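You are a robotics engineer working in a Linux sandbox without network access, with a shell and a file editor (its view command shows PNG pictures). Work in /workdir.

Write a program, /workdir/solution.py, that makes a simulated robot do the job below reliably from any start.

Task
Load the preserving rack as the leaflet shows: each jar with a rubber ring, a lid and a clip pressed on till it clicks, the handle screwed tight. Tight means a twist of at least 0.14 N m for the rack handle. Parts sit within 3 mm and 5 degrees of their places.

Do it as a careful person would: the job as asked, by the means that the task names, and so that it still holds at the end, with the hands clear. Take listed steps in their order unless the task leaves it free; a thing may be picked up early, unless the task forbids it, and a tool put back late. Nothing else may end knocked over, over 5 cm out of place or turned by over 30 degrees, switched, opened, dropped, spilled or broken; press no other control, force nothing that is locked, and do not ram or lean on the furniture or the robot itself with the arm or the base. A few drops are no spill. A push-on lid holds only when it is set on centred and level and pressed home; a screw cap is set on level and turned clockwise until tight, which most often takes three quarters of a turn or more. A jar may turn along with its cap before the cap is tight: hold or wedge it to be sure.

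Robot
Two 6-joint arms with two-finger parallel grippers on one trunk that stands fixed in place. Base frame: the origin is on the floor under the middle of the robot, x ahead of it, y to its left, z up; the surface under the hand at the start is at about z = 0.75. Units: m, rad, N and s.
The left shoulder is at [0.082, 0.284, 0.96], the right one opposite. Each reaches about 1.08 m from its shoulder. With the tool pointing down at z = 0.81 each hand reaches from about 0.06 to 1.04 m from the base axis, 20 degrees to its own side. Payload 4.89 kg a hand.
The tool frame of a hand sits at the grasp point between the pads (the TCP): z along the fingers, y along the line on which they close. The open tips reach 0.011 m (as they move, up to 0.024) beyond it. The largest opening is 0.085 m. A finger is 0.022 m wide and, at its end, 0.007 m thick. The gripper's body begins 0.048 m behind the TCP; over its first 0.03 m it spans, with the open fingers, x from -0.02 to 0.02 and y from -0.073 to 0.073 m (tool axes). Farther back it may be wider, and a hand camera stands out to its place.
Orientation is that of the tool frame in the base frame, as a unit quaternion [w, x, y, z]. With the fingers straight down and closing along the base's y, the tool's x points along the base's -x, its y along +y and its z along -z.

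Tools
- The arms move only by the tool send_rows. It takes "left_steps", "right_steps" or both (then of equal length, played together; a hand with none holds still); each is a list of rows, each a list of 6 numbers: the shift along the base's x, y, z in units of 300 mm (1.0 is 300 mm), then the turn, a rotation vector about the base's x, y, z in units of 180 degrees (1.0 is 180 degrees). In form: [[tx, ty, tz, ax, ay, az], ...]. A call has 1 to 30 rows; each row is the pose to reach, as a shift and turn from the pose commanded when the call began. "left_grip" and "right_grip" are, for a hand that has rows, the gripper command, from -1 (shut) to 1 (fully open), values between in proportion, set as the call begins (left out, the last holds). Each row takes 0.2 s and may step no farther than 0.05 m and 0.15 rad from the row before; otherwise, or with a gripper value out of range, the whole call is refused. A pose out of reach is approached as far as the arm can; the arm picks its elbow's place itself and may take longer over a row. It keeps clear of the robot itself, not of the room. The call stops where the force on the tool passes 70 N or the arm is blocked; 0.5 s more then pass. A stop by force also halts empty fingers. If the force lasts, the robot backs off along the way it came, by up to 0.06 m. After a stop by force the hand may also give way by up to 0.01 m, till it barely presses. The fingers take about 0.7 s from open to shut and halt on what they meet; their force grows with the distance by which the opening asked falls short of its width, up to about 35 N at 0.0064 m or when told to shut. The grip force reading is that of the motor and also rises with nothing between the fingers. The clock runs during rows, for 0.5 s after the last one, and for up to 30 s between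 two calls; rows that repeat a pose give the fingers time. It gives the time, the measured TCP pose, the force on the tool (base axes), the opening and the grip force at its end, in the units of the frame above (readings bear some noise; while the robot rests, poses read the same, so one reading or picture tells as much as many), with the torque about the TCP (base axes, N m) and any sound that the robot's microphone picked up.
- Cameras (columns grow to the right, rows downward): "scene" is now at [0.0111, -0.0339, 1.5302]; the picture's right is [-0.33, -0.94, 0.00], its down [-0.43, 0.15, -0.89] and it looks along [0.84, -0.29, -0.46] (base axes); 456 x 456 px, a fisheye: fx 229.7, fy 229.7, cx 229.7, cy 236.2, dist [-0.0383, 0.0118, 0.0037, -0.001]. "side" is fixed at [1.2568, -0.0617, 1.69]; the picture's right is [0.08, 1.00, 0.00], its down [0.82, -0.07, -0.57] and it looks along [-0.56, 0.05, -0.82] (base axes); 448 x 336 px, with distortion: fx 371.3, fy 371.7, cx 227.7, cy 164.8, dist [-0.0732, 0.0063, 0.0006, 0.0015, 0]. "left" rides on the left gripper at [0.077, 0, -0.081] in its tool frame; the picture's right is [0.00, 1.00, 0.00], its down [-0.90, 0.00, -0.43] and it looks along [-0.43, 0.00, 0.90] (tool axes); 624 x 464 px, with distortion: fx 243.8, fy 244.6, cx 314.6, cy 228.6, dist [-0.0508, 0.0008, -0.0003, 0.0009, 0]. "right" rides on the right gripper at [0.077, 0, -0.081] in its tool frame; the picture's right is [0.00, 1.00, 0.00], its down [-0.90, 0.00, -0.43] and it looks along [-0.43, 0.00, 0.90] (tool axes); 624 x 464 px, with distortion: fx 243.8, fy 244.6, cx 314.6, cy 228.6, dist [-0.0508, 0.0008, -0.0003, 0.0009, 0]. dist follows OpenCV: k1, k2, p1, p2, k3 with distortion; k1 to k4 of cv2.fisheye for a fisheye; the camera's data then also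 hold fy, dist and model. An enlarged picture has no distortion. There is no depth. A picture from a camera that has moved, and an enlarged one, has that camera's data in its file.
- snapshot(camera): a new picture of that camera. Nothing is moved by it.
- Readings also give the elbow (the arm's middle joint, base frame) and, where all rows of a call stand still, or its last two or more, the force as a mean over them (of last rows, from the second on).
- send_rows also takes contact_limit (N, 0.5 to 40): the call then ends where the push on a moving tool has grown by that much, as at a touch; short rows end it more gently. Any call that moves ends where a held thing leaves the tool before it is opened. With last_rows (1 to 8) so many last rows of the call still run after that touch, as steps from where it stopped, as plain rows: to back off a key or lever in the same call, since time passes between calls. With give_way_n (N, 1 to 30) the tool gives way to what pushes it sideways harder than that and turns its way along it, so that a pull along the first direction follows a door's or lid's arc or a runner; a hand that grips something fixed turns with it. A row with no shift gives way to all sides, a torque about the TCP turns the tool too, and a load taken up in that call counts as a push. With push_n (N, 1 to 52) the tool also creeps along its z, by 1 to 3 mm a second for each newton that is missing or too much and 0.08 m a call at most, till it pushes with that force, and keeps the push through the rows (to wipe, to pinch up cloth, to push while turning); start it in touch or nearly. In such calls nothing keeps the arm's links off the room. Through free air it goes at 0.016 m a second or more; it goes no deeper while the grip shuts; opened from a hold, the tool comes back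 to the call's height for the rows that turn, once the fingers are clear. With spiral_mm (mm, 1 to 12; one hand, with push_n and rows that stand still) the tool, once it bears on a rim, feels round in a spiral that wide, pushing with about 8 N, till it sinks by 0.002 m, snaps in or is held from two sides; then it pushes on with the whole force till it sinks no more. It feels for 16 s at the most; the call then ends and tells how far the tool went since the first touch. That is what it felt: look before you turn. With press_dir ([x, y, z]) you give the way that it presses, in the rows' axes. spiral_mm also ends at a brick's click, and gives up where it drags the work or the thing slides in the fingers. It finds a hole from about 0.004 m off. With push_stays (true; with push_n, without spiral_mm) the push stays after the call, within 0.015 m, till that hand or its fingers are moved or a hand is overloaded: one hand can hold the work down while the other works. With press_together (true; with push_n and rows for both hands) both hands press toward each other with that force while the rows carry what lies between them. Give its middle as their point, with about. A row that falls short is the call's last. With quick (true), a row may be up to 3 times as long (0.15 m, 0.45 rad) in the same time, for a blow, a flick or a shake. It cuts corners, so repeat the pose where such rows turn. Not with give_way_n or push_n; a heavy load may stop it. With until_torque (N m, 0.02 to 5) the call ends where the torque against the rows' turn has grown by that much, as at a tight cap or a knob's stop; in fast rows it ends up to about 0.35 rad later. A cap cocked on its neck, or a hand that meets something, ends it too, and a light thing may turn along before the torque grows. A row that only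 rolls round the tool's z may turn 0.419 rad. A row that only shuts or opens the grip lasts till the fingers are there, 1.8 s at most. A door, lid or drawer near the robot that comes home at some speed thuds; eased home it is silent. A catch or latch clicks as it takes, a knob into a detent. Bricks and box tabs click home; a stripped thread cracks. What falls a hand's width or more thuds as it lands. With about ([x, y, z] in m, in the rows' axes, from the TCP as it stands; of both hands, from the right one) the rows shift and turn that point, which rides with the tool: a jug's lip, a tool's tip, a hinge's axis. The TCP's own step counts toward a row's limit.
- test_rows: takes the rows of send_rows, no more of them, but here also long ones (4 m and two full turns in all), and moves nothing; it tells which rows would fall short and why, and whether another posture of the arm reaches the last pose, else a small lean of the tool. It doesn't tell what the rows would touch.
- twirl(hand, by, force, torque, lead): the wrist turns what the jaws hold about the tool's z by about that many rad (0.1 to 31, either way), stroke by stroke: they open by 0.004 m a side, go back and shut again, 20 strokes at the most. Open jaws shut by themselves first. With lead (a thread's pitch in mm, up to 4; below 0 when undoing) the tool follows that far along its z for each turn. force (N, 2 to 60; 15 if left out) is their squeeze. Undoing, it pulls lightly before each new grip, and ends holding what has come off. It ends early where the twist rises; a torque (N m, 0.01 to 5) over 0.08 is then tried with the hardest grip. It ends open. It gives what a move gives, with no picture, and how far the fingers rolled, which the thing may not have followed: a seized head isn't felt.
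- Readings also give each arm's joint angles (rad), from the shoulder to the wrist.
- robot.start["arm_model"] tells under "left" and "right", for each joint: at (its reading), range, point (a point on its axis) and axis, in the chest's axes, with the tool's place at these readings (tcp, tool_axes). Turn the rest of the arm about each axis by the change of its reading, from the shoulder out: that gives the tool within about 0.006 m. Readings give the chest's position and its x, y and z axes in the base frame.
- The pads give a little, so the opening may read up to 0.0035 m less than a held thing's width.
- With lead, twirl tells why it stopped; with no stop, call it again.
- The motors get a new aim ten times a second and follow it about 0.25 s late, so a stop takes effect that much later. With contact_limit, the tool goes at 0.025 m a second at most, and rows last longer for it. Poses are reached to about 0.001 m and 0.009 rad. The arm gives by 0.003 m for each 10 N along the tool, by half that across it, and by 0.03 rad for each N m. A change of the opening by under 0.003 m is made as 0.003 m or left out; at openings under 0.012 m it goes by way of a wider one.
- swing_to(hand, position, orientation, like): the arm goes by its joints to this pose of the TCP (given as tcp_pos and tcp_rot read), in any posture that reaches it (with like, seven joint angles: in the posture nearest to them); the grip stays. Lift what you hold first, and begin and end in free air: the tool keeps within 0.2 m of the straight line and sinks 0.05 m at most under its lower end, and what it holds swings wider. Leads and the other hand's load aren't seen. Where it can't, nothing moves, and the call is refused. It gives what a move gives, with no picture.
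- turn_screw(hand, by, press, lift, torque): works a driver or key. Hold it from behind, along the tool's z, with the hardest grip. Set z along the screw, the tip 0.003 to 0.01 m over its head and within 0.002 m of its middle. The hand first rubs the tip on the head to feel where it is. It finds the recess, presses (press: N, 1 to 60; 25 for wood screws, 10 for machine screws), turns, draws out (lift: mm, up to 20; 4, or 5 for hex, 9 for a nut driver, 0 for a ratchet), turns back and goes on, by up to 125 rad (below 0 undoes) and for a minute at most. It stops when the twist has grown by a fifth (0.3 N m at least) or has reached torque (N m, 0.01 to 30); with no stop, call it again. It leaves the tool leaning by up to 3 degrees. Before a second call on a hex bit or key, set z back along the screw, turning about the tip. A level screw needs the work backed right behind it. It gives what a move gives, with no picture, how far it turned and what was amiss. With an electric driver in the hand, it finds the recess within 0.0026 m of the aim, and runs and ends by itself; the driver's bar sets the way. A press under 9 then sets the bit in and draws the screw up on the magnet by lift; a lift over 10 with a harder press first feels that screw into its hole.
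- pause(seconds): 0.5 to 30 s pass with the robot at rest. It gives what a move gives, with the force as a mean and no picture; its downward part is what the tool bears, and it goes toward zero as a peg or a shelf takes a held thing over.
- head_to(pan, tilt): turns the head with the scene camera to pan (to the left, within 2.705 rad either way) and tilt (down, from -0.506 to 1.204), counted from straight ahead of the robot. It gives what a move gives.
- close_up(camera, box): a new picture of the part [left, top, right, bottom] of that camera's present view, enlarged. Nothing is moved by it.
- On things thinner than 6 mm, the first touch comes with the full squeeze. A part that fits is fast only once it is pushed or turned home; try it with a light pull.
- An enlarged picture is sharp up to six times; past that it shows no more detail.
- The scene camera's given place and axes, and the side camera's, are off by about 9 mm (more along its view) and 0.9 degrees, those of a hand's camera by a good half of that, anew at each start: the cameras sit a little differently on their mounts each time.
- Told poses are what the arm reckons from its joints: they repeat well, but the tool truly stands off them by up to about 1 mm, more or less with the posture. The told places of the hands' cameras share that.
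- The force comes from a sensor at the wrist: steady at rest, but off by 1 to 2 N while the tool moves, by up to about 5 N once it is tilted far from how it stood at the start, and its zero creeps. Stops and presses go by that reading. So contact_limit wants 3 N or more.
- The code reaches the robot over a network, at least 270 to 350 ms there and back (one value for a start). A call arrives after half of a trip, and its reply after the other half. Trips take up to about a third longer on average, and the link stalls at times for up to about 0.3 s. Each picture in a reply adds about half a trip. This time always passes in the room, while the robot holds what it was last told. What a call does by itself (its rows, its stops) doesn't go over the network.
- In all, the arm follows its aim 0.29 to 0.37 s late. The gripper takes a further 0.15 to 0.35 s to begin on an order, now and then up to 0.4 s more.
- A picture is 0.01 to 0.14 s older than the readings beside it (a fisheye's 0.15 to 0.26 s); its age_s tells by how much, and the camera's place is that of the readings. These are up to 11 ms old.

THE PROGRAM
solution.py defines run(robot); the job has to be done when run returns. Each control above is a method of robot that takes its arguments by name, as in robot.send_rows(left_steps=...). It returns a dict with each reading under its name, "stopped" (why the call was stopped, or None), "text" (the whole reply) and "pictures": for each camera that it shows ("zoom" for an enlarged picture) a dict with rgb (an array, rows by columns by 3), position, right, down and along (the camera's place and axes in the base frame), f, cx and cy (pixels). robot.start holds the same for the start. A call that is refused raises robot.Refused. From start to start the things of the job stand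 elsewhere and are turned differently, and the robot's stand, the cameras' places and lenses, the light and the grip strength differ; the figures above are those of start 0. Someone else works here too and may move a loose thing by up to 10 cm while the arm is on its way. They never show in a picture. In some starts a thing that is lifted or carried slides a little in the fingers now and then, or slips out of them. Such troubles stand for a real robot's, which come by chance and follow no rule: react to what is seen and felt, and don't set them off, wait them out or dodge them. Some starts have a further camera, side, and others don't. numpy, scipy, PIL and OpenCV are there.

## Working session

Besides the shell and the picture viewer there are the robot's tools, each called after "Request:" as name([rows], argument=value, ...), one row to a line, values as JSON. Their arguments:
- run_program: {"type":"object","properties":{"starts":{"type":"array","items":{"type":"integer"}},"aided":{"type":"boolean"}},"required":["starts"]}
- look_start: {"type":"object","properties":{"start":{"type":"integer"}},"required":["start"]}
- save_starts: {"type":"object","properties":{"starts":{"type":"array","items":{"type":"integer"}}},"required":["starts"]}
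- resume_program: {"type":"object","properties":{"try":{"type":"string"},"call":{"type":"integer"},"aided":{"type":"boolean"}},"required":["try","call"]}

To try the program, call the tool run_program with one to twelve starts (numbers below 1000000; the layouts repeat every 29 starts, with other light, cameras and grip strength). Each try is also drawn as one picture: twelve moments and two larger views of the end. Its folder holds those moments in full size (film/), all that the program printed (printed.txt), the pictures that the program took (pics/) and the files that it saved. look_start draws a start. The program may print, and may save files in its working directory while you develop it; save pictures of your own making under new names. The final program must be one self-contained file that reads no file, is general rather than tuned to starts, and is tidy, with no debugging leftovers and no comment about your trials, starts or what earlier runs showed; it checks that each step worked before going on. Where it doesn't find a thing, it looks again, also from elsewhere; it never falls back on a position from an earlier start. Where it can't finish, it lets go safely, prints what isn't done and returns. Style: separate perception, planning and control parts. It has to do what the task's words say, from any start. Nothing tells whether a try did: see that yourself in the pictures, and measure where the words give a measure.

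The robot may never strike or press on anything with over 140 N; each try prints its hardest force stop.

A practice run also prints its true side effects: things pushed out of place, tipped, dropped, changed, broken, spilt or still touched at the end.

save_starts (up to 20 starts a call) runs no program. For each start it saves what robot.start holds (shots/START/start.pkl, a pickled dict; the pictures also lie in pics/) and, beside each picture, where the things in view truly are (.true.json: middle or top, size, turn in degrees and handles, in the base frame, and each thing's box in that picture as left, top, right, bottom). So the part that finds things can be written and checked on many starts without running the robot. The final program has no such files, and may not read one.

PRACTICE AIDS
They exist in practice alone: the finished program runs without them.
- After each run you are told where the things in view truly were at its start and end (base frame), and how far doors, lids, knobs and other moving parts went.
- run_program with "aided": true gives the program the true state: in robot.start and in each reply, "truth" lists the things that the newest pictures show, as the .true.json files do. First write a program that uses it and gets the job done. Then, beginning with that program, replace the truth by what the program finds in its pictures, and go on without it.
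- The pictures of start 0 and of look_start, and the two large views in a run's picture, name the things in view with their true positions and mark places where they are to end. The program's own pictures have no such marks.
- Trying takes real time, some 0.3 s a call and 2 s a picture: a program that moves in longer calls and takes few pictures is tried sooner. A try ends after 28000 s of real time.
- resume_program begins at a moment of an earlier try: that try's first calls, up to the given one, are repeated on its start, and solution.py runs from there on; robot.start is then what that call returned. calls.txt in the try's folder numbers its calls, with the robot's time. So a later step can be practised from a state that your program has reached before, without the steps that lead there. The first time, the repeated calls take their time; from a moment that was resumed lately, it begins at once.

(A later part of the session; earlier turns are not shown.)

```bash
cd /workdir/dev; cat src/60_job.py debug.py build.py lg.sh pics.py rp.py
```

```text
# ======================================================================================
# The task
# ======================================================================================
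PARKING = {"left": pointing((0.42, 0.5, 0.98), -Z, -X),
           "right": pointing((0.42, -0.6, 0.98), -Z, -X)}
# For each look over the bench: the arm, where its camera is, which way it faces, its zone of y.
LOOKOUTS = (("right", (0.72, -0.02, 1.23), -Y, (-0.29, 0.08)),
            ("right", (0.72, -0.34, 1.23), -Y, (-1.0, -0.25)),
            ("left", (0.72, 0.11, 1.23), Y, (0.04, 1.0)))
SIDESTEPS = (0, 0, 0), (-0.11, 0.02, 0), (0.06, -0.02, -0.03)
TIGHT = 0.2             # N m, with a margin over what is asked
MOST_SETBACKS = 8       # for one part
MOST_MOVES = 14
MOST_PROBES = 60


class Job:
    """Brings the parts to their places in the leaflet's order."""

    def __init__(self, robot):
        self.arms = {side: Arm(robot, side) for side in PARKING}
        self.scene = Scene()
        self.planner = Planner(self.scene, list(self.arms.values()))
        self.lost = None            # the thing that was last lost from sight
        self.searches = 0           # since a thing was last found

    def do(self):
        for arm in self.arms.values():
            self.calibrate(arm)
        while place := self.next_place():
            try:
                self.advance(place)
            except Setback as setback:
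                print(f"{place.name}: {setback}")
                place.setbacks += 1
                self.recover()

    def next_place(self):
        return next((place for place in self.scene.places if place.ready
                     and place.moves < MOST_MOVES and place.setbacks < MOST_SETBACKS), None)

    def advance(self, place):
        """Makes one move toward filling the place: a part goes there, or aside to be taken anew."""
        place.moves += 1
        self.planner.whim = 0.5 * max(place.setbacks - 1, 0)
        if self.lost or not self.scene.loose(place.kind):
            self.search(place.kind)
        if place.ready:
            move = self.aim(place)
            self.take(move)
            self.put(move.arm, move.goal)

    def finish(self):
        for arm in self.arms.values():
            with contextlib.suppress(Setback):
                self.park(arm)
        missing = [place.name for place in self.scene.places if not place.thing]
        print("Not done: " + ", ".join(missing) if missing else "The rack is loaded.")

    # ---- getting about

    def park(self, arm):
        if not arm.is_near(PARKING[arm.side], 0.02, np.pi):
            arm.follow(self.planner.route(arm, PARKING[arm.side]))

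    def bring(self, arm, pose, opening=None):
        """Takes one hand to a pose, with the other one out of the way."""
        for other in self.arms.values():
            if other is not arm:
                self.park(other)
        if arm.is_near(pose, 0.012, 12 * DEG):
            arm.follow([pose], 0.5, opening)
        else:
            arm.follow(self.planner.route(arm, pose), 0.8 if arm.thing else 1.0, opening)

    def feel_way(self, arm, tool, away, length, beyond):
        """Comes in along a line till it touches or is a little beyond the pose, and eases off.

        Returns how far short of the pose it ends."""
        distances = np.r_[np.arange(length, 9 * MM, -6 * MM)[1:], np.linspace(7 * MM, -beyond, 7)]
        if arm.feel_along(self.planner.line(arm, tool, away, distances)):
            arm.ease_off(away)
        return (arm.pose[:3, 3] - tool[:3, 3]) @ away

    def back_away(self, arm, away, length):
        arm.follow(self.planner.line(arm, arm.pose, away, np.linspace(0, length, 9)[1:]), 0.35)

    # ---- looking

    def calibrate(self, arm):
        for turn in (0, 40, -40, 80):
            pose = nudged(PARKING[arm.side], 0 * Z, Z * turn * DEG)
            with contextlib.suppress(Setback):
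                arm.follow(self.planner.route(arm, pose), opening=WIDEST)
                if arm.camera.calibrate():
                    return

    def forget(self, thing):
        if thing in self.scene.things:
            self.scene.things.remove(thing)
        self.lost = thing

    def search(self, kind):
        """Looks for missing things: where one was last seen, then all over the bench.

        Each further search is more thorough and made from a little elsewhere."""
        scene, lost, self.lost = self.scene, self.lost, None
        kinds = [kind] if scene.things else [JAR, HANDLE, RING, LID, CLIP]
        sidestep = SIDESTEPS[self.searches % len(SIDESTEPS)]
        lookouts = [(side, np.add(eye, sidestep), *rest) for side, eye, *rest in LOOKOUTS]
        if lost:
            x, y = np.clip(lost.position[:2], (0.55, -0.5), (0.95, 0.35))
            lookouts.insert(0, ("left" if y > 0 else "right", (x - 0.07, y, 1.15), X, (-1, 1)))
        thorough, self.searches = bool(scene.things) or self.searches > 0, self.searches + 1
        for side, eye, facing, zone in lookouts:
            if any(map(scene.misses, kinds)):
                arm, tool = self.arms[side], pointing(eye, -Z, -facing) @ frame(-CAMERA_MOUNT[:3, 3])
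                self.bring(arm, arm.kinematics.within_reach(tool), WIDEST)
                arm.camera.survey(scene, kinds, zone, thorough)
        if scene.rack is None:
            raise Setback("the rack is not in sight")
        if not scene.misses(kind):
            self.searches = 0

    def aim(self, place):
        """Chooses a thing, goes to look at it closely and settles how to take it."""
        things = self.scene.loose(place.kind)
        for looks in range(4):
            move = self.planner.next_move(things, place)
            if move is None:
                for thing in things:
                    self.forget(thing)
                raise Setback(f"no {place.kind.name} is in sight and within reach")
            if looks == 3 or looks and move.arm.is_near(self.standoff(move), 0.02, 25 * DEG):
                return move
            self.bring(move.arm, self.standoff(move), max(move.grip.opening, 0.07))
            if not move.arm.camera.find_again(move.thing, self.scene):
                self.forget(move.thing)
                raise Setback(f"the {place.kind.name} is no longer where it was")
            things = [move.thing]

    def standoff(self, move):
        return self.planner.line(move.arm, move.tool, -move.tool[:3, 2], [STANDOFF])[0]

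    # ---- handling

    def take(self, move):
        arm, thing, away = move.arm, move.thing, -move.tool[:3, 2]
        self.bring(arm, self.standoff(move), move.grip.opening)
        arm.set_opening(move.grip.opening)
        short = self.feel_way(arm, move.tool, away, STANDOFF, 3 * MM * (thing.kind is RING))
        if short > 4 * MM:
            self.back_away(arm, away, STANDOFF - short)
            raise Setback(f"the fingers met something on the way to the {thing.kind.name}")
        if thing.kind is HANDLE and move.grip.firm and self.scene.bench.outside_rack(thing.position) < -0.09:
            arm.unscrew(2 * TIGHT)
            thing.pose = arm.pose @ inverse(move.grip.pose)
        if not arm.take_hold(thing, move.grip):
            arm.let_go(max(move.grip.opening, min(arm.opening + 8 * MM, WIDEST)))
            self.back_away(arm, away, STANDOFF)
            raise Setback(f"the fingers did not get hold of the {thing.kind.name}")
        self.back_away(arm, Z, 0.035)

    def line_up(self, arm, goal):
        """Carries the held thing over its goal, measures both, and returns the pose to go to."""
        for looks in range(4):
            found = self.planner.putting(arm, arm.thing, arm.grip, goal)
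            if found is None:
                raise Setback(f"the {arm.thing.kind.name} can't be put there as it is held")
            hover = self.planner.line(arm, found[1], Z, [HOVER[arm.thing.kind]])[0]
            settled = looks == 3 or looks and arm.is_near(hover, 6 * MM, 7 * DEG)
            self.bring(arm, hover)
            if settled:
                return found[1]
            if arm.camera.find_held(arm.thing):
                arm.grip = replace(arm.grip, pose=inverse(arm.thing.pose) @ arm.pose)
            if goal.place and arm.camera.find_landmark(goal.place, self.scene):
                goal = self.planner.goal_at(goal.place)

    def lower(self, arm, goal):
        """Sets the held thing down on its goal, lightly."""
        kind = arm.thing.kind
        for _ in range(3):
            tool = self.line_up(arm, goal)
            short = self.feel_way(arm, tool, Z, HOVER[kind], 5 * MM)
            if kind is HANDLE and goal.place and SLACK[kind] < short < 11 * MM:
                short = self.feel_for_stud(arm, tool, short)
            if short < (SLACK[kind] if goal.place else 8 * MM):
                return
            self.back_away(arm, Z, HOVER[kind] - short)
        raise Setback(f"the {kind.name} does not go down")

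    def feel_for_stud(self, arm, tool, top):
        """Hops the handle's socket about on the stud's top till it goes over it."""
        misses = []
        for _ in range(MOST_PROBES):
            misses.append(arm.pose[:3, 3] - tool[:3, 3])
            aim = shifted(tool, self.planner.next_probe(misses))
            hop = [shifted(arm.pose, 2 * MM * Z)]
            heights = np.r_[top + 2 * MM, np.arange(top + 2 * MM, -4 * MM, -2 * MM)]
            arm.feel_along(hop + self.planner.line(arm, aim, Z, heights))
            arm.ease_off(Z)
            short = arm.pose[2, 3] - tool[2, 3]
            if short < top - 3.5 * MM:
                break
        return short

    def put(self, arm, goal):
        thing, opening, place = arm.thing, arm.grip.opening, goal.place
        self.lower(arm, goal)
        tight = True
        if place and place.kind is CLIP:
            if not arm.press_till_click():
                self.back_away(arm, Z, HOVER[CLIP])
                raise Setback("it did not click")
            place.thing = thing
        elif place and place.kind is HANDLE:
            tight = arm.screw_till_tight(TIGHT)
        arm.let_go(opening)
        self.back_away(arm, -arm.pose[:3, 2], STANDOFF)
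        if not tight:
            raise Setback("it did not get tight")
        if place and place.kind is not CLIP:
            self.check(arm, thing, place)

    def check(self, arm, thing, place):
        """Looks at a part that was put in its place, and counts it in only if it sits well."""
        arm.set_opening(WIDEST)
        place.thing, found = None, arm.camera.find_seated(place, self.scene)
        if found is None:
            self.forget(thing)
            raise Setback("it is not to be seen in its place")
        thing.pose, thing.score = found.pose, found.score
        if not self.scene.sits_well(thing, place):
            raise Setback("it does not sit well")
        place.thing, place.checked_from = thing, (arm, arm.pose)

    # ---- after a setback

    def recover(self):
        bench = self.scene.bench
        at_rack = any(arm.thing and bench.outside_rack(arm.thing.position) < 0.02
                      for arm in self.arms.values())
        for arm in self.arms.values():
            self.empty(arm)
        if at_rack:
            self.review()

    def empty(self, arm):
        """Puts aside what is still in the hand, or takes note that it has slipped out."""
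        thing = arm.thing
        if thing and arm.holds(arm.grip.width):
            with contextlib.suppress(Setback):
                self.put(arm, self.planner.goal_aside(thing, thing.tilt > 45 * DEG))
        if arm.thing:
            self.forget(thing)
            with contextlib.suppress(Setback):
                arm.let_go(arm.grip.opening)

    def review(self):
        """Checks again the parts in the rack that may have been knocked out of place."""
        for place in self.scene.uncovered():
            if place.checked_from and place.kind is not JAR:
                arm, pose = place.checked_from
                try:
                    self.bring(arm, pose, WIDEST)
                    self.check(arm, place.thing, place)
                except Setback as setback:
                    print(f"{place.name}: {setback}")


def run(robot):
    job = Job(robot)
    job.do()
    job.finish()


# ---------------------------------------------------------------- development logging
import pickle, time, traceback, builtins
np.set_printoptions(suppress=True, precision=1, linewidth=200)
D = dict(pic=0, truth=[], looks=[], t=0, job=None, n=0, w0=time.time(), setbacks=0)
class Abort(BaseException): pass
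MAXPICS, MAXSET = 260, 9
def log(*a):
    with open('log.txt', 'a') as f: builtins.print(f"{D['t']:6.1f}", *a, file=f)
def print(*a):
    log('!!', *a); builtins.print(*a); D['setbacks'] += 1
    if D['setbacks'] > MAXSET: raise Abort
def pz(T):
    return f"({T[0,3]*1e3:.1f},{T[1,3]*1e3:.1f},{T[2,3]*1e3:.1f}) t{angle(T[:3,2],Z)/DEG:.0f}"
def tz(T):
    return f"({T[0,3]*1e3:.1f},{T[1,3]*1e3:.1f},{T[2,3]*1e3:.1f}) t{angle(T[:3,2],-Z)/DEG:.0f} y{np.arctan2(T[1,0],T[0,0])/DEG:.0f}"
NAMES = dict(jar='plum jar', ring='rubber ring', lid='glass lid', clip='spring clip')
def err(kind, T):
    c = [t for t in D['truth'] if t['name'] == NAMES.get(kind.name)]
    if not c: return ''
    t = min(c, key=lambda t: norm(t['centre'] - T[:3, 3]))
    return f"err{(T[:3,3]-t['centre'])*1e3} tt{t['tilt']}"
class Spy:
    def __init__(s, r): s.r = r; s.start = r.start; s.Refused = r.Refused; s.n = 0
    def __getattr__(s, name):
        def call(**k):
            r = getattr(s.r, name)(**k); s.n += 1; D['t'] = r.get('time', D['t']); D['n'] = s.n
            if r.get('pictures'):
                D['pic'] += 1; T = r.get('truth') or []; D['truth'] = T['things'] if isinstance(T, dict) else T
            odd = [x[:110] for x in r['text'].split('\n') if x.startswith(('heard', 'stopped', 'fingers'))]
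            h = 'left' if 'left_steps' in k or k.get('hand') == 'left' else 'right'
            if name == 'twirl': odd += [x[:200] for x in r['text'].split('\n') if 'roll' in x or 'torque asked' in x]
            if name != 'close_up' and (odd or 'push_n' in k):
                log('    #', s.n, name, k.get('push_n', ''), np.array(r[h+'_tcp_pos'])*1e3, 'F', r[h+'_wrist_force'], 'w', r[h+'_gripper_width'], *odd)
            return r
        return call
def wrap(cls, name, after, before=None):
    f = getattr(cls, name)
    def g(self, *a, **k):
        b = before(self, *a) if before else None
        t0 = time.process_time(); r = f(self, *a, **k); D['cpu'] = time.process_time() - t0
        after(self, r, b, *a); return r
    setattr(cls, name, g)
_enlarge = Camera.enlarge
def enlarge(self, limits):
    if D['pic'] > MAXPICS: raise Abort
    p = _enlarge(self, limits); q = dict(p); q['jpg'] = cv2.imencode('.jpg', q.pop('rgb'), [cv2.IMWRITE_JPEG_QUALITY, 96, cv2.IMWRITE_JPEG_SAMPLING_FACTOR, cv2.IMWRITE_JPEG_SAMPLING_FACTOR_444])[1]
    sc = D['job'].scene; st = lambda t: t and (t.kind.name, t.pose.copy(), t.score)
    q.update(i=D['pic'], hand=self.arm.side, mount=self.mount, white=self.white, opening=self.arm.opening, tcp=self.arm.pose, limits=list(limits), truth=D['truth'], tag=D.get('tag'),
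             things=[st(t) for t in sc.things], rack=st(sc.rack), stands=sc.bench and (sc.bench.stands.poses, sc.bench.stands.halves, sc.bench.stands.round),
             placed=[sc.things.index(p.thing) if p.thing else None for p in sc.places], subject=D.get('subject'))
    with open('pics.pkl', 'ab') as f: pickle.dump(q, f)
    return p
Camera.enlarge = enlarge
def tag(name):
    def b(self, x=None, *a):
        sc = D['job'].scene; D['tag'] = name
        D['subject'] = sc.things.index(x) if isinstance(x, Thing) and x in sc.things else sc.places.index(x) if isinstance(x, Place) else ([k.name for k in a[0]], a[1], a[2]) if name == 'survey' else None
        return x.pose.copy() if isinstance(x, Thing) else sc.landmark(x).pose.copy() if isinstance(x, Place) else len(sc.things)
    return b
mv = lambda a, b: f"d{difference(a,b)[0]*1e3} r{norm(difference(a,b)[1])/DEG:.1f}"
wrap(Camera, 'calibrate', lambda s, r, b: log('calib', s.arm.side, r, mv(CAMERA_MOUNT, s.mount)), tag('calib'))
wrap(Camera, 'survey', lambda s, r, b, sc, *z: log(f"survey p{D['pic']} cpu{D['cpu']:.0f}", z[1:], *[f"\n          {t.kind.name} {pz(t.pose)} s{t.score:.2f}" for t in sc.things[b:]]), tag('survey'))
wrap(Camera, 'find_again', lambda s, r, b, t, sc: log(f"  again p{D['pic']}", r, t.kind.name, pz(t.pose), f's{t.score:.2f}', mv(b, t.pose), err(t.kind, t.pose)), tag('again'))
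wrap(Camera, 'find_held', lambda s, r, b, t: log(f"  held p{D['pic']}", r, f's{t.score:.2f}', mv(b, t.pose), err(t.kind, t.pose)), tag('held'))
wrap(Camera, 'find_landmark', lambda s, r, b, p, sc: log(f"  mark p{D['pic']}", r, mv(b, sc.landmark(p).pose), err(sc.landmark(p).kind, sc.landmark(p).pose)), tag('mark'))
wrap(Camera, 'find_seated', lambda s, r, b, p, sc: log(f"  seated p{D['pic']}", r and (f's{r.score:.2f} d{(r.position-sc.seat(p)[:3,3])*1e3} t{r.tilt/DEG:.1f} '+err(r.kind, r.pose))), tag('seated'))
wrap(Job, 'aim', lambda s, m, b, p: log(f"MOVE {p.name} #{D['n']} wall{time.time()-D['w0']:.0f}", m.arm.side, 'grip', GRIPS[p.kind].index(m.grip), tz(m.tool), 'to', 'place' if m.goal.place else 'aside'+pz(m.goal.poses[0]), f'c{m.cost:.1f}'))
wrap(Job, 'feel_way', lambda s, r, b, arm, tool, *a: log(f'  feel {tz(tool)} short {r*1e3:.1f}', f'{norm(arm.force-arm.free_force):.1f}N', 'off', (arm.pose[:2,3]-tool[:2,3])*1e3))
wrap(Arm, 'take_hold', lambda s, r, b, t, g: log('  hold', r, f'{s.opening*1e3:.1f}'))
wrap(Job, 'feel_for_stud', lambda s, r, b, arm, tool, top: log(f'  stud top {top*1e3:.1f} -> {r*1e3:.1f} #{D["n"]} off', (arm.pose[:2,3]-tool[:2,3])*1e3))
def run(robot):
    job = D['job'] = Job(Spy(robot))
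    try:
        DEV(job)
    except Abort: log('ABORT'); builtins.print('ABORT')
    except Exception:
        log(traceback.format_exc()); builtins.print(traceback.format_exc()[-300:])
    builtins.print('missing', [p.name for p in job.scene.places if not p.thing], 'cpu', round(time.process_time()), 'wall', round(time.time()-D['w0']), 'pics', D['pic'], 'calls', D['n'])
def DEV(job):
    job.do(); job.finish()
import sys,glob
s=''.join(open(f).read() for f in sorted(glob.glob('/workdir/dev/src/*.py')))
for f in sys.argv[1:]: s+=open('/workdir/dev/'+f).read()
compile(s,'solution.py','exec'); open('/workdir/solution.py','w').write(s); print(len(s.split('\n')),'lines')
#!/bin/bash
# lg.sh RUN FROMPATTERN NLINES
sed -E 's/stopped in row ([0-9]+) \((left|right) hand\): the force on the tool changed by as much as was asked.*/TOUCH\1/; s/send_rows//; s/ +/ /g' /workdir/runs/$1/log.txt | sed -n "/$2/,\$p" | head -${3:-40} | cut -c1-${4:-150}
import sys; sys.path.insert(0,'/workdir/dev'); exec(open('/workdir/dev/rp.py').read())
P={p['i']:p for p in load(sys.argv[1])}; ims=[]
for i in map(int,sys.argv[2:]):
    p=P[i]; im=cv2.imdecode(p['jpg'],1); im=cv2.resize(im,(624,464)); cv2.putText(im,f"{i} {p['tag']}",(4,20),0,.7,(0,0,255),2); ims.append(im)
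if len(ims)%2: ims.append(ims[0]*0)
cv2.imwrite('/workdir/dev/a.png',cv2.cvtColor(np.vstack([np.hstack(ims[k:k+2]) for k in range(0,len(ims),2)]),cv2.COLOR_RGB2BGR))
"replay of stored pictures"
exec(open('/workdir/dev/env.py').read())
from sv import judge
KINDS={k.name:k for k in(JAR,RING,LID,CLIP,HANDLE,RACK)}
def load(run):
    P=[]
    with open(f'/workdir/runs/{run}/pics.pkl','rb') as f:
        while True:
            try: P.append(pickle.load(f))
            except EOFError: return P
def mkview(p):
    p=dict(p,rgb=cv2.imdecode(p['jpg'],1)); v=View(p,p['mount'],gripper_solids(p['opening']+MM)); v.p=p; return v
class FakeArm: pass
class FakeCam(Camera):
    def __init__(s,ps):
        s.ps=ps; s.arm=FakeArm(); s.arm.pose=ps[0]['tcp']; s.arm.opening=ps[0]['opening']; s.mount=ps[0]['mount']; s.white=ps[0]['white']; s.views=[mkview(p) for p in ps]; s.n=0
    def view(s,l): return s.views[0]
    def look(s,point,radius):
        s.n+=1; V=s.views[1:] or s.views
        return min(V,key=lambda v:np.abs((v.project(point)-v.size/2)/v.size).max())
def scene_of(p):
    sc=Scene(); mk=lambda t:Thing(KINDS[t[0]],t[1].copy(),t[2]); sc.rack=mk(p['rack']); sc.things=[mk(t) for t in p['things']]
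    sc.bench=Bench(sc.rack.pose); sc.bench.stands=Solids(*p['stands'])
    for pl,i in zip(sc.places,p['placed']): pl.thing=None if i is None else sc.things[i]
    return sc
def stations(P):
    G=[]
    for p in P:
        if p['tag']=='survey':
            if tuple(p['limits'])==Camera.OVERVIEW_BOX: G.append([])
            G[-1].append(p)
    return G
def resurvey(run,thorough=False):
    sc=Scene(); cams=[]
    for g in stations(load(run))[:3]:
        c=FakeCam(g); z=g[0]['subject']; z=z[1] if len(z)==3 else z; c.survey(sc,[JAR,HANDLE,RING,LID,CLIP],z,thorough); cams.append(c)
    print('looks',[c.n for c in cams])
    judge(int(run.split('start')[1]),[(t.kind.name,t.position*1e3,t.tilt/DEG,t.score) for t in sc.things]); return sc,cams
def hintsheet(c,kind):
    v=c.views[0]; im=(v.p['rgb']*.5+hint(kind,v,c.white)[...,None]*127).astype(np.uint8); return im
```

```bash
cd /workdir/runs; ls; for s in 29 30 31; do echo "=== $s"; grep -n -B7 -A2 '!!' 016_start$s/log.txt | sed -E 's/stopped in row ([0-9]+) \((left|right) hand\): the force on the tool changed by as much as was asked.*/TOUCH\1/; s/send_rows//; s/ +/ /g' | cut -c1-150 | head -70; done
```

```text
003_start4
004_start0
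005_start0
006_start0
006_start4
006_start9
007_start0
007_start13
007_start14
007_start23
007_start26
007_start3
008_start26
009_start16
009_start22
010_start1
010_start11
010_start2
010_start20
010_start23
010_start4
010_start5
010_start9
011_start11
011_start2
011_start23
011_start4
011_start9
012_start11
012_start2
012_start23
012_start4
013_start3
014_start3
015_start4
015_start5
016_start29
016_start30
016_start31
016_start35
016_start36
016_start37
016_start38
016_start39
016_start40
016_start41
016_start42
016_start43
=== 29
99- 369.0 seated p62 s0.75 d[-0.3 -0.4 0. ] t0.0 err[ 0. -0.2 0.5] tt0
100- 372.5 again p63 True lid (567.3,-169.9,756.5) t0 s0.84 d[ 0.4 -2. 0. ] r0.0 err[ 0.3 -0.9 0.5] tt0
101- 372.5 MOVE lid 1 #174 wall634 right grip 3 (568.2,-169.9,774.1) t7 y180 to place c-0.1
102- 380.3 feel (568.2,-169.9,774.1) t7 y180 short 0.3 0.6N off [0.3 0.1]
103- 384.1 hold True 54.0
104- 390.0 held p64 True s0.84 d[-0.2 -1.1 -2.9] r2.2 err[-0.1 -0.3 -0.1] tt0
105- 390.0 mark p65 True d[-0.2 -0.7 0. ] r0.0 err[-0.3 -0.4 0. ] tt0
106: 390.0 !! lid 1: the lid can't be put there as it is held
107- 395.5 held p66 True s0.84 d[-1.1 0.5 0.5] r0.7 err[-1.6 -0.7 -0. ] tt2
108- 400.7 # 186 [503.6 0.1 777.8] F [-0.4, 0.4, 1.0] w 0.0528 TOUCH11
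--
113- 431.2 seated p70 s0.75 d[-0.3 -0.2 0. ] t0.0 err[0. 0. 0.5] tt0
114- 435.1 again p71 True lid (501.7,-0.9,756.5) t0 s0.85 d[ 0.9 -0.3 -1. ] r0.5 err[-0.3 -0.9 0.5] tt0
115- 435.1 MOVE lid 1 #200 wall693 right grip 3 (502.5,-0.9,774.1) t7 y180 to place c-0.1
116- 442.3 feel (502.5,-0.9,774.1) t7 y180 short -0.2 0.4N off [-0.1 -0.4]
117- 446.1 hold True 54.0
118- 452.4 held p72 True s0.85 d[-0.5 -0.9 0.1] r3.9 err[-0.8 -0.4 0.6] tt3
119- 452.4 mark p73 True d[0.1 0.4 0. ] r0.0 err[-0.2 0. 0. ] tt0
120: 452.4 !! lid 1: the lid can't be put there as it is held
121- 457.8 held p74 True s0.85 d[ 0.1 -0.3 -0.6] r1.1 err[-0.9 -1. 0.1] tt1
122- 462.8 # 212 [503. 0.9 775.4] F [-0.5, 0.9, 0.6] w 0.0536 TOUCH10
--
164- 627.7 seated p95 s0.83 d[0.3 0.4 0. ] t0.0 err[ 0.4 -0.3 0.5] tt0
165- 640.1 again p96 True clip (744.5,202.2,769.0) t90 s0.64 d[-0.7 -0. -5.1] r12.9 err[0.5 0.2 0. ] tt90
166- 649.1 again p97 True clip (744.3,202.6,769.0) t90 s0.63 d[-0.2 0.4 0. ] r0.1 err[0.3 0.6 0. ] tt90
167- 649.1 MOVE clip 1 #297 wall950 left grip 12 (747.1,232.8,790.0) t30 y85 to aside(500.0,0.0,770.4) t0 c10.5
168- 657.4 feel (747.1,232.8,790.0) t30 y85 short -0.6 0.6N off [-0.2 -0.3]
169- 660.5 hold True 22.0
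170- 664.8 # 303 [709.4 183.1 897.1] F [0.1, 0.4, -0.9] w 0.0 heard: thud stopped in row 7 (left hand): the held thing left the tool; the commanded po
171: 664.8 !! clip 1: the clip slipped out of the fingers
172- 671.1 survey p101 cpu28 ((-1, 1), True) 
173- clip (728.3,189.2,769.0) t90 s0.55 
--
180- 730.0 # 320 [505.8 -21.8 800.7] F [0.1, 1.5, -1.9] w 0.022 TOUCH12
181- 730.0 feel (506.1,-21.4,802.2) t59 y105 short -1.5 1.1N off [-0.3 -0.4]
182- 738.6 again p104 True clip (500.1,-1.7,770.4) t0 s0.61 d[ 0.4 -1.2 1.6] r178.8 err[0.1 0.3 0.4] tt0
183- 738.6 MOVE clip 1 #324 wall1065 left grip 3 (499.4,1.0,804.4) t8 y106 to place c0.2
184- 746.8 feel (499.4,1.0,804.4) t8 y106 short 0.3 0.3N off [-0.3 0.5]
185- 750.0 hold True 22.0
186- 754.4 # 330 [617.4 -18.3 967.1] F [-0.3, -0.1, -0.1] w 0.0 heard: thud stopped in row 8 (left hand): the held thing left the tool; the commanded 
187: 754.4 !! clip 1: the clip slipped out of the fingers
188- 765.4 survey p106 cpu31 ((-1, 1), True) 
189- clip (560.9,-34.5,757.0) t90 s0.81
--
275-1184.4 # 499 [830.2 -28.4 922.3] F [0.1, -0.4, -0.2] w 0.0272 TOUCH8
276-1186.8 # 500 [831.9 -30.8 922.3] F [0.3, -0.3, -0.1] w 0.0272 TOUCH7
277-1189.7 # 501 [830.1 -28.7 915.2] F [0.5, -0.7, -0.1] w 0.0272 TOUCH9
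278-1189.7 stud top 6.8 -> -0.4 #501 off [-0.3 1.3]
279-1248.7 # 502 twirl [830.1 -30.1 911.8] F [0.1, -0.2, -0.4] w 0.0412 fingers rolled: 13.998 fingers rolled: 13.998
280-1302.8 # 503 twirl [830.3 -30.2 909.2] F [0.7, -0.1, -0.2] w 0.0416 fingers rolled: 10.647 stopped: the twist at the wrist rose to the torque aske
281-1307.8 seated p133 s0.64 d[ 0. -0. 0.] t0.0 
282:1314.1 !! The rack is loaded.
=== 30
55- 222.1 # 96 [485.9 100.3 802.1] F [-0.3, 0.5, -0.2] w 0.0539 TOUCH11
56- 223.4 feel (486.1,100.1,800.7) t60 y180 short 1.9 0.5N off [-0.3 0.3]
57- 231.0 again p41 True jar (478.8,100.4,792.0) t0 s0.72 d[-0.9 0.1 -1.9] r0.3 err[-1.2 -0.6 0. ] tt0
58- 231.0 MOVE jar 4 #101 wall421 left grip 3 (477.7,100.7,817.7) t8 y165 to place c-0.1
59- 238.8 feel (477.7,100.7,817.7) t8 y165 short -0.4 0.2N off [-0. -0.]
60- 242.5 hold True 52.8
61- 244.3 # 106 [477.7 101. 852.8] F [0.8, 0.3, -0.2] w 0.042 stopped in row 4 (left hand): the held thing left the tool; the commanded pose is now th
62: 244.3 !! jar 4: the jar slipped out of the fingers
63- 248.0 survey p43 cpu2 ((-1, 1), True) 
64- jar (477.9,101.1,792.0) t0 s0.83
--
96- 356.3 again p58 True ring (834.9,-250.5,770.5) t0 s0.90 d[0.1 0.3 0. ] r0.0 err[-0.1 -0.5 0.5] tt0
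97- 358.6 again p59 True ring (834.5,-250.2,770.5) t0 s0.89 d[-0.5 0.3 0. ] r0.0 err[-0.5 -0.2 0.5] tt0
98- 358.6 MOVE ring 3 #167 wall580 right grip 1 (834.4,-273.4,793.5) t0 y180 to place c-0.7
99- 366.5 # 169 [ 833.9 -273.6 793.5] F [1.2, -0.7, 0.6] w 0.0143 TOUCH18
100- 366.5 feel (834.4,-273.4,793.5) t0 y180 short 0.0 1.0N off [-0.5 -0.2]
101- 369.4 hold True 6.6
102- 374.3 # 173 [784.4 -57.6 905.6] F [1.0, 0.0, 0.4] w 0.0 stopped in row 10 (right hand): the held thing left the tool; the commanded pose is now t
103: 374.3 !! ring 3: the ring slipped out of the fingers
104- 377.6 seated p60 s0.85 d[-0.2 -0.8 0. ] t0.0 err[-0.5 0.4 0.5] tt0
105- 380.0 seated p61 s0.82 d[-0.1 -0.7 0. ] t0.0 err[-0.1 0.3 0.5] tt0
--
110- 390.9 again p67 True ring (754.6,-250.3,770.5) t0 s0.89 d[-0.2 0.5 0. ] r0.0 err[-0.4 -0.3 0.5] tt0
111- 390.9 MOVE ring 3 #186 wall624 right grip 1 (754.6,-273.5,793.5) t0 y180 to place c2.7
112- 399.5 # 188 [ 755.3 -273.5 793.4] F [0.3, -0.1, 1.3] w 0.0147 TOUCH18
113- 399.5 feel (754.6,-273.5,793.5) t0 y180 short -0.1 0.7N off [ 0.7 -0. ]
114- 402.4 hold True 6.6
115- 408.4 held p68 True s0.89 d[-0.5 -0. 1.2] r3.4 err[-0.7 0. 1.5] tt0
116- 408.4 mark p69 True d[0.3 0.4 0. ] r0.0 err[ 0.2 -0.1 0. ] tt0
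117: 408.4 !! ring 3: the ring can't be put there as it is held
118- 413.4 held p70 True s0.89 d[ 0.6 -0.5 -1.2] r2.6 err[-0.2 -0.4 -0.5] tt3
119- 418.2 # 198 [460.9 86.2 774.5] F [0.8, -0.9, 0.6] w 0.0066 TOUCH10
--
126- 447.4 feel (479.5,76.3,774.5) t0 y180 short -0.5 0.7N off [0.2 0.3]
127- 450.3 hold True 6.6
128- 456.1 held p74 True s0.87 d[ 0.5 0.4 -0.1] r3.7 err[-0.4 -0.5 0.9] tt2
129- 456.1 mark p75 True d[-0.1 -0.4 0. ] r0.0 err[ 0.2 -0.5 0. ] tt0
130- 461.7 # 217 [764.3 -47. 875.1] F [0.7, -0.5, 1.5] w 0.0066 TOUCH9
131- 461.7 feel (764.0,-46.9,874.0) t3 y122 short 1.1 1.6N off [ 0.3 -0.1]
132- 467.8 seated p76 s0.60 d[ 0. -0.2 10.9] t11.0 err[-0.8 0.3 1.4] tt12
133: 467.8 !! ring 3: it does not sit well
134- 472.6 again p77 False ring (785.2,-34.7,854.4) t11 s0.60 d[0. 0. 0.] r0.0 err[-0.8 0.3 1.4] tt12
135: 472.6 !! ring 3: the ring is no longer where it was
136- 483.2 seated p79 s0.62 d[ 0.5 -0.6 11.3] t9.9 err[-0.4 -0.1 1.8] tt12
137- 483.2 seated p80 None
138- 483.2 survey p80 cpu0 ((-1, 1), True)
139- 489.0 seated p82 s0.63 d[ 0.5 -0.4 9.8] t9.7 err[-0.3 0.1 0.3] tt12
140- 489.0 seated p83 None
141- 489.0 survey p83 cpu0 ((-0.29, 0.08), True)
142- 493.7 survey p84 cpu0 ((-1.0, -0.25), True)
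143- 502.3 seated p86 None
144- 502.3 survey p86 cpu0 ((0.04, 1.0), True)
145: 502.3 !! ring 3: no ring is in sight and within reach
146- 514.0 seated p88 s0.62 d[ 0.4 -0.5 11.7] t10.5 err[-0.5 -0. 2.2] tt12
147- 514.0 seated p89 None
148- 514.0 survey p91 cpu2 ((-1, 1), True)
149- 522.8 seated p93 s0.62 d[ 0.5 -0.1 10.9] t11.8 err[-0.3 0.4 1.4] tt12
150- 522.8 seated p94 None
151- 522.8 survey p95 cpu1 ((-0.29, 0.08), True) 
152- ring (788.9,-35.1,848.5) t9 s0.55
153- 529.0 survey p97 cpu0 ((-1.0, -0.25), True)
154- 538.2 survey p98 cpu0 ((0.04, 1.0), True)
155: 538.2 !! ring 3: no ring is in sight and within reach
156- 549.4 seated p100 s0.62 d[ 0.1 -0.5 11.2] t9.3 err[-0.7 -0. 1.7] tt12
157- 549.4 seated p101 None
--
159- 557.4 seated p104 s0.60 d[ 1. 0. 10.3] t10.1 err[0.1 0.5 0.8] tt12
160- 557.4 seated p105 None
161- 557.4 survey p107 cpu2 ((-0.29, 0.08), True) 
162- ring (785.9,-34.8,850.7) t9 s0.53
=== 31
57- 204.0 seated p39 s0.64 d[ 0.9 -0.5 0. ] t0.0 err[-0.1 0. 0. ] tt0
58- 214.1 again p40 True ring (676.3,-300.4,769.4) t1 s0.87 d[ 0.4 -0.5 5.9] r0.8 err[ 1.3 -0.4 -0.6] tt0
59- 214.1 MOVE ring 1 #98 wall395 right grip 1 (676.5,-323.4,792.4) t1 y180 to place c-0.7
60- 221.7 # 100 [ 677.2 -323. 793.5] F [0.2, -0.4, 0.6] w 0.0147 TOUCH18
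61- 221.7 feel (676.5,-323.4,792.4) t1 y180 short 1.1 0.7N off [0.7 0.4]
62- 224.7 hold True 7.2
63- 228.4 # 104 [ 777.4 -262.4 889.9] F [0.3, -0.5, 0.0] w 0.0 stopped in row 6 (right hand): the held thing left the tool; the commanded pose is now 
64: 228.4 !! ring 1: the ring slipped out of the fingers
65- 232.0 seated p42 None
66- 232.0 survey p43 cpu1 ((-1, 1), True) 
--
69- 236.6 MOVE ring 1 #111 wall423 right grip 1 (756.3,-323.4,793.2) t2 y180 to place c-0.7
70- 244.5 # 113 [ 757.1 -323.1 793.6] F [-0.2, -0.4, 0.2] w 0.0147 TOUCH18
71- 244.5 feel (756.3,-323.4,793.2) t2 y180 short 0.4 0.7N off [0.8 0.3]
72- 247.3 hold True 7.2
73- 252.3 held p45 True s0.85 d[ 2.2 0.3 -0.5] r2.5 err[ 1.9 -0.7 -0.4] tt2
74- 252.3 mark p46 True d[ 0.3 -0.3 0. ] r0.0 err[ 1.4 -0.3 0. ] tt0
75- 257.4 # 121 [ 878.2 -108.8 878.8] F [-0.5, 0.0, 1.0] w 0.0039 TOUCH9
76: 257.4 !! ring 1: the ring slipped out of the fingers
77- 261.1 seated p48 s0.48 d[2.9 0.8 0. ] t0.0 err[ 0.3 -0.5 -5.5] tt14
78- 261.1 seated p49 None
--
88- 284.5 held p54 True s0.87 d[ 1.7 -1. 0.1] r3.4 err[ 1.8 -0.3 -1.7] tt1
89- 284.5 mark p55 True d[-0.3 0.3 0. ] r0.0 err[ 1.1 -0. 0. ] tt0
90- 289.0 held p56 True s0.87 d[-0.3 -0.6 0.7] r1.4 err[ 0.6 0.2 -1. ] tt1
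91- 289.0 mark p57 True d[0.1 0.2 0. ] r0.0 err[1.1 0.2 0. ] tt0
92- 294.3 # 144 [857. -71.2 879.1] F [0.6, -0.1, 0.5] w 0.0072 TOUCH9
93- 294.3 feel (857.2,-71.6,876.4) t1 y-125 short 2.7 1.1N off [-0.2 0.4]
94- 300.3 seated p58 s0.62 d[0.7 0.5 7.2] t13.8 err[ 1.8 0.7 -2.3] tt14
95: 300.3 !! ring 1: it does not sit well
96- 303.7 again p59 True ring (876.8,-83.7,850.6) t12 s0.59 d[-1. 0.7 -0.2] r1.4 err[ 0.8 1.3 -2.4] tt14
97- 303.7 MOVE ring 1 #150 wall528 right grip 0 (857.3,-86.4,878.3) t8 y-84 to place c-39.4
98- 311.6 # 152 [857.1 -86.9 879. ] F [0.4, -0.3, 0.6] w 0.0147 TOUCH18
99- 311.6 feel (857.3,-86.4,878.3) t8 y-84 short 0.6 0.8N off [-0.2 -0.5]
100- 314.6 hold False 0.0
101: 318.5 !! ring 1: the fingers did not get hold of the ring
102- 320.8 again p60 False ring (876.8,-83.7,850.6) t12 s0.59 d[0. 0. 0.] r0.0 err[-4.2 3.3 1.6] tt15
103: 320.8 !! ring 1: the ring is no longer where it was
104- 325.6 seated p62 s0.66 d[-6.2 0.5 10.5] t6.3 err[ 0.9 -0.3 -2. ] tt6
105- 325.6 seated p63 None
--
107- 325.6 seated p65 None
108- 325.6 survey p66 cpu2 ((-1, 1), True) 
109- ring (870.9,-84.3,853.9) t6 s0.67
110- 335.4 again p67 True ring (870.1,-84.4,856.3) t8 s0.58 d[-0.9 -0.1 2.4] r1.8 err[ 0.1 -0.4 0.3] tt6
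111- 335.4 MOVE ring 1 #167 wall568 right grip 1 (850.0,-87.8,881.9) t8 y94 to place c-46.5
112- 343.5 feel (850.0,-87.8,881.9) t8 y94 short -1.2 2.7N off [-0. -0.3]
113- 346.4 hold False 0.0
114: 350.2 !! ring 1: the fingers did not get hold of the ring
115- 353.9 again p68 False ring (870.1,-84.4,856.3) t8 s0.58 d[0. 0. 0.] r0.0 err[-5.9 0.6 13.3] tt0
116: 353.9 !! ring 1: the ring is no longer where it was
117- 360.4 seated p70 s0.79 d[ 0.1 -0.2 0. ] t0.0 err[1.2 0. 0.5] tt0
118- 360.4 seated p71 None
--
127- 377.4 hold True 6.9
128- 381.6 held p75 True s0.87 d[ 1. -0.5 -0.2] r2.4 err[ 1.5 0. -1.8] tt1
129- 381.6 mark p76 True d[-0.1 -0.1 0. ] r0.0 err[ 1.2 -0. 0. ] tt0
130- 387.1 # 194 [ 877.5 -154.2 875.8] F [0.3, 0.1, 1.2] w 0.0069 TOUCH10
131- 387.1 feel (877.2,-153.4,876.9) t1 y178 short -1.1 1.3N off [ 0.3 -0.8]
132- 393.3 seated p77 s0.78 d[0.3 0.6 0. ] t0.0 err[ 0.6 -0.4 0.5] tt0
133- 398.6 again p78 False ring (749.5,-267.1,768.7) t15 s0.84 d[0. 0. 0.] r0.0 err[-83.5 -90.1 -21.3] tt54
134: 398.6 !! ring 3: the ring is no longer where it was
135- 402.9 seated p80 None
136- 402.9 survey p81 cpu1 ((-1, 1), True)
137- 409.1 seated p83 None
138- 409.1 survey p83 cpu1 ((-0.29, 0.08), True)
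139- 413.5 survey p84 cpu0 ((-1.0, -0.25), True)
140- 422.0 survey p85 cpu0 ((0.04, 1.0), True)
141: 422.0 !! ring 3: no ring is in sight and within reach
142- 432.0 seated p87 None
```

```bash
cd /workdir/runs; for s in 35 40 43; do echo "=== $s"; grep -n -B6 -A1 '!!' 016_start$s/log.txt | sed -E 's/stopped in row ([0-9]+) \((left|right) hand\): the force on the tool changed by as much as was asked.*/TOUCH\1/; s/send_rows//; s/ +/ /g' | cut -c1-150 | head -36; done; grep -h "left the tool" 01[0-6]*/log.txt | wc -l
```

```text
=== 35
92- 313.4 hold True 6.8
93- 317.8 held p55 True s0.90 d[-0.2 0.6 0.4] r1.5 err[-0.3 1.5 0.4] tt0
94- 317.8 mark p56 True d[-0.4 0. 0. ] r0.0 err[-0.7 1.1 0. ] tt0
95- 323.4 # 157 [ 807.7 -225.4 875.9] F [0.4, -0.3, 1.1] w 0.0068 TOUCH9
96- 323.4 feel (807.1,-225.5,874.8) t1 y91 short 1.1 1.4N off [0.6 0.1]
97- 329.4 seated p57 s0.82 d[0.2 2.6 5. ] t11.0 err[-0.4 0.8 0.5] tt12
98: 329.4 !! ring 4: it does not sit well
99: 329.4 !! ring 4: no ring is in sight and within reach
100- 334.6 seated p59 s0.80 d[0.2 2.8 6. ] t11.1 err[-0.4 0.9 1.5] tt12
101- 334.6 survey p60 cpu1 ((-1, 1), True) 
102- ring (783.7,-223.2,848.3) t11 s0.84
103: 334.6 !! ring 4: no ring is in sight and within reach
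104- 339.3 seated p62 s0.80 d[0.4 3. 5.7] t11.1 err[-0.2 1.1 1.2] tt12
105- 339.3 survey p63 cpu1 ((-1, 1), True)
106- 345.9 seated p65 s0.83 d[0.7 2.1 4.2] t11.1 err[-0. 0.2 -0.3] tt12
107- 345.9 survey p66 cpu1 ((-0.29, 0.08), True) 
108- ring (784.1,-223.7,847.5) t11 s0.89
109: 345.9 !! ring 4: no ring is in sight and within reach
110- 352.9 seated p68 s0.80 d[0.4 2.8 6. ] t11.1 err[-0.2 0.9 1.5] tt12
111- 352.9 survey p69 cpu1 ((-1, 1), True) 
112- ring (784.7,-223.0,842.8) t13 s0.48
113: 352.9 !! ring 4: no ring is in sight and within reach
114- 357.7 seated p71 s0.80 d[0.5 2.9 5.6] t11.0 err[-0.2 1. 1.1] tt12
115- 357.7 survey p72 cpu1 ((-1, 1), True) 
116- ring (784.1,-223.0,848.1) t11 s0.84
117: 357.7 !! ring 4: no ring is in sight and within reach
118- 362.4 seated p74 s0.80 d[0.2 2.9 6.1] t11.2 err[-0.5 1. 1.6] tt12
119- 362.4 survey p75 cpu1 ((-1, 1), True) 
120- ring (783.9,-223.1,847.6) t11 s0.85
121: 362.4 !! ring 4: no ring is in sight and within reach
122- 367.2 seated p77 s0.80 d[0.5 2.9 6.1] t11.1 err[-0.2 1.1 1.6] tt12
123- 367.2 survey p78 cpu1 ((-1, 1), True) 
124- ring (784.2,-223.0,847.9) t11 s0.84
125: 367.2 !! ring 4: no ring is in sight and within reach
126- 373.7 again p79 True lid (886.3,-511.4,768.0) t3 s0.79 d[ 0.1 -0.5 -0.5] r3.4 err[ 0.3 0.6 -0. ] tt0
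--
=== 40
52- 203.3 feel (833.7,-33.0,833.4) t1 y178 short 1.4 1.4N off [-0.2 -0.4]
53- 208.8 seated p46 s0.71 d[ 0.7 -0. 0. ] t0.0 err[-0.6 0.6 0. ] tt0
54- 212.8 again p47 True jar (962.8,132.5,804.0) t0 s0.50 d[-1.1 1.5 0. ] r0.0 err[-1.2 0.5 0. ] tt0
55- 212.8 MOVE jar 4 #98 wall422 left grip 5 (960.3,132.5,830.7) t16 y180 to place c1.0
56- 220.3 # 100 [952.7 131.7 854.4] F [0.1, -1.2, 1.5] w 0.0672 TOUCH11
57- 220.3 feel (960.3,132.5,830.7) t16 y180 short 24.9 1.2N off [-7.6 -0.8]
58: 222.2 !! jar 4: the fingers met something on the way to the jar
59- 224.4 again p48 False jar (962.8,132.5,804.0) t0 s0.50 d[0. 0. 0.] r0.0 err[ -9.2 -60.5 0. ] tt0
60: 224.4 !! jar 4: the jar is no longer where it was
61- 228.4 survey p50 cpu5 ((-1, 1), True) 
--
93- 341.7 again p64 True ring (885.7,-250.2,770.2) t1 s0.85 d[ 0.1 -0.3 -0.3] r1.3 err[ 0.7 -0.2 0.2] tt0
94- 341.7 MOVE ring 3 #159 wall580 right grip 1 (862.8,-250.6,793.4) t1 y90 to place c-0.6
95- 349.8 # 161 [ 862.9 -250.8 793.4] F [-0.7, 0.0, 0.7] w 0.0144 TOUCH18
96- 349.8 feel (862.8,-250.6,793.4) t1 y90 short 0.0 1.6N off [ 0.1 -0.2]
97- 352.3 # 162 [ 862.8 -250.7 795.6] F [1.2, -0.1, 0.5] w 0.0 stopped in row 1 (right hand): the held thing left the tool; the commanded pose is now 
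98- 353.7 hold False 0.0
99: 357.7 !! ring 3: the fingers did not get hold of the ring
100- 359.8 again p65 True ring (888.1,-244.7,770.5) t0 s0.84 d[2.3 5.5 0.3] r1.3 err[1.1 0.3 0.5] tt0
--
112- 398.2 # 185 [ 942.8 -250.6 793.2] F [0.8, -0.1, 1.4] w 0.0144 TOUCH18
113- 398.2 feel (942.5,-250.7,793.3) t1 y90 short -0.1 1.4N off [0.3 0.1]
114- 401.1 hold True 6.9
115- 405.7 held p70 True s0.85 d[ 1.1 -0.2 1.3] r2.0 err[0.4 0.1 0.3] tt3
116- 405.7 mark p71 True d[ 1.3 -0.7 0. ] r0.0 err[ 0.3 -0.1 0. ] tt0
117- 407.8 # 192 [ 811.7 -126. 905.3] F [0.2, 0.4, 0.0] w 0.0 stopped in row 2 (right hand): the held thing left the tool; the commanded pose is now t
118: 407.8 !! ring 4: the ring slipped out of the fingers
119- 409.6 # 193 [ 811.7 -126.1 904.9] F [0.3, 0.3, -0.2] w 0.0148 heard: thud, thud
--
122- 417.1 seated p74 s0.76 d[-1.3 -0.2 0. ] t0.0 err[ 0.7 -0.5 0.5] tt0
123- 421.8 seated p76 None
124- 421.8 survey p76 cpu0 ((-1, 1), True)
125- 427.0 survey p77 cpu0 ((-0.29, 0.08), True)
126- 430.5 survey p79 cpu0 ((-1.0, -0.25), True)
127- 439.8 survey p80 cpu0 ((0.04, 1.0), True)
128: 439.8 !! ring 4: no ring is in sight and within reach
=== 43
79- 292.0 again p51 True ring (835.4,-249.8,770.5) t0 s0.90 d[-0. 0.6 0. ] r0.0 err[0.4 0.2 0.5] tt0
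80- 292.0 MOVE ring 3 #134 wall505 right grip 0 (835.4,-226.6,793.5) t0 y180 to place c-0.8
81- 300.1 # 136 [ 835.8 -226.3 794. ] F [-0.3, -0.8, -0.4] w 0.0151 TOUCH18
82- 300.1 feel (835.4,-226.6,793.5) t0 y180 short 0.5 0.9N off [0.4 0.3]
83- 303.1 hold True 6.7
84- 307.2 # 140 [ 818.9 -116.5 891.7] F [-0.2, -0.8, -1.1] w 0.0 stopped in row 6 (right hand): the held thing left the tool; the commanded pose is no
85: 307.2 !! ring 3: the ring slipped out of the fingers
86- 310.9 seated p52 s0.81 d[ 0.3 -0.6 0. ] t0.0 err[0.8 0.3 0.5] tt0
--
93- 324.2 again p59 True ring (755.4,-249.6,770.5) t0 s0.89 d[0.3 0.2 0. ] r0.0 err[0.4 0.4 0.5] tt0
94- 324.2 MOVE ring 3 #154 wall543 right grip 1 (755.4,-272.8,793.5) t0 y180 to place c-0.7
95- 332.1 # 156 [ 755.9 -272.4 793.9] F [-0.5, 0.0, 0.6] w 0.0148 TOUCH18
96- 332.1 feel (755.4,-272.8,793.5) t0 y180 short 0.4 1.8N off [0.5 0.4]
97- 335.4 hold True 6.7
98- 337.4 # 159 [ 755.4 -272.3 829.1] F [0.1, -0.6, -1.4] w 0.0 stopped in row 4 (right hand): the held thing left the tool; the commanded pose is now
99: 337.4 !! ring 3: the ring slipped out of the fingers
100- 341.9 seated p61 None
--
103- 346.4 again p63 True ring (757.7,-248.1,770.5) t0 s0.89 d[0. 0.4 0. ] r0.0 err[0.7 0.9 0.5] tt0
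104- 346.4 MOVE ring 3 #166 wall570 right grip 1 (757.7,-271.3,793.5) t0 y180 to place c-0.5
105- 354.5 # 168 [ 757.7 -271.2 794. ] F [0.6, -0.7, 0.7] w 0.0143 TOUCH18
106- 354.5 feel (757.7,-271.3,793.5) t0 y180 short 0.5 1.2N off [0. 0.1]
107- 357.6 hold True 7.3
108- 361.5 # 172 [ 787.7 -189.2 897.2] F [-0.1, -0.2, -0.5] w 0.0 stopped in row 6 (right hand): the held thing left the tool; the commanded pose is n
109: 361.5 !! ring 3: the ring slipped out of the fingers
110- 365.4 seated p64 s0.81 d[ 0.1 -0.6 0. ] t0.0 err[0.6 0.2 0.5] tt0
--
129- 418.2 seated p77 s0.79 d[-1.2 -0.2 0. ] t0.0 err[-0.2 0.8 0.5] tt0
130- 421.3 again p78 True ring (894.2,-183.8,766.5) t7 s0.87 d[-2.6 -1.1 -0.2] r3.4 err[0.2 0.2 0.5] tt6
131- 421.3 MOVE ring 4 #207 wall685 right grip 1 (919.0,-188.0,787.3) t7 y-96 to place c0.5
132- 429.6 # 209 [ 919.3 -188. 788.8] F [0.0, -0.3, 0.7] w 0.0143 TOUCH17
133- 429.6 feel (919.0,-188.0,787.3) t7 y-96 short 1.5 2.2N off [ 0.3 -0. ]
134- 432.9 hold False 0.0
135: 436.9 !! ring 4: the fingers did not get hold of the ring
136- 439.1 again p79 True ring (893.5,-185.7,766.8) t6 s0.88 d[-0.7 -1.9 0.3] r1.6 err[-0.5 0.3 0.8] tt6
137- 439.1 MOVE ring 4 #215 wall709 right grip 1 (918.3,-188.2,787.9) t6 y-92 to place c0.1
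22
```

```bash
cd /workdir/dev; export OMP_NUM_THREADS=1; python3 pics.py 016_start30 74 76 77 93; cp a.png b.png; python3 pics.py 016_start31 56 58 59 67
```

```text
(no output)
```

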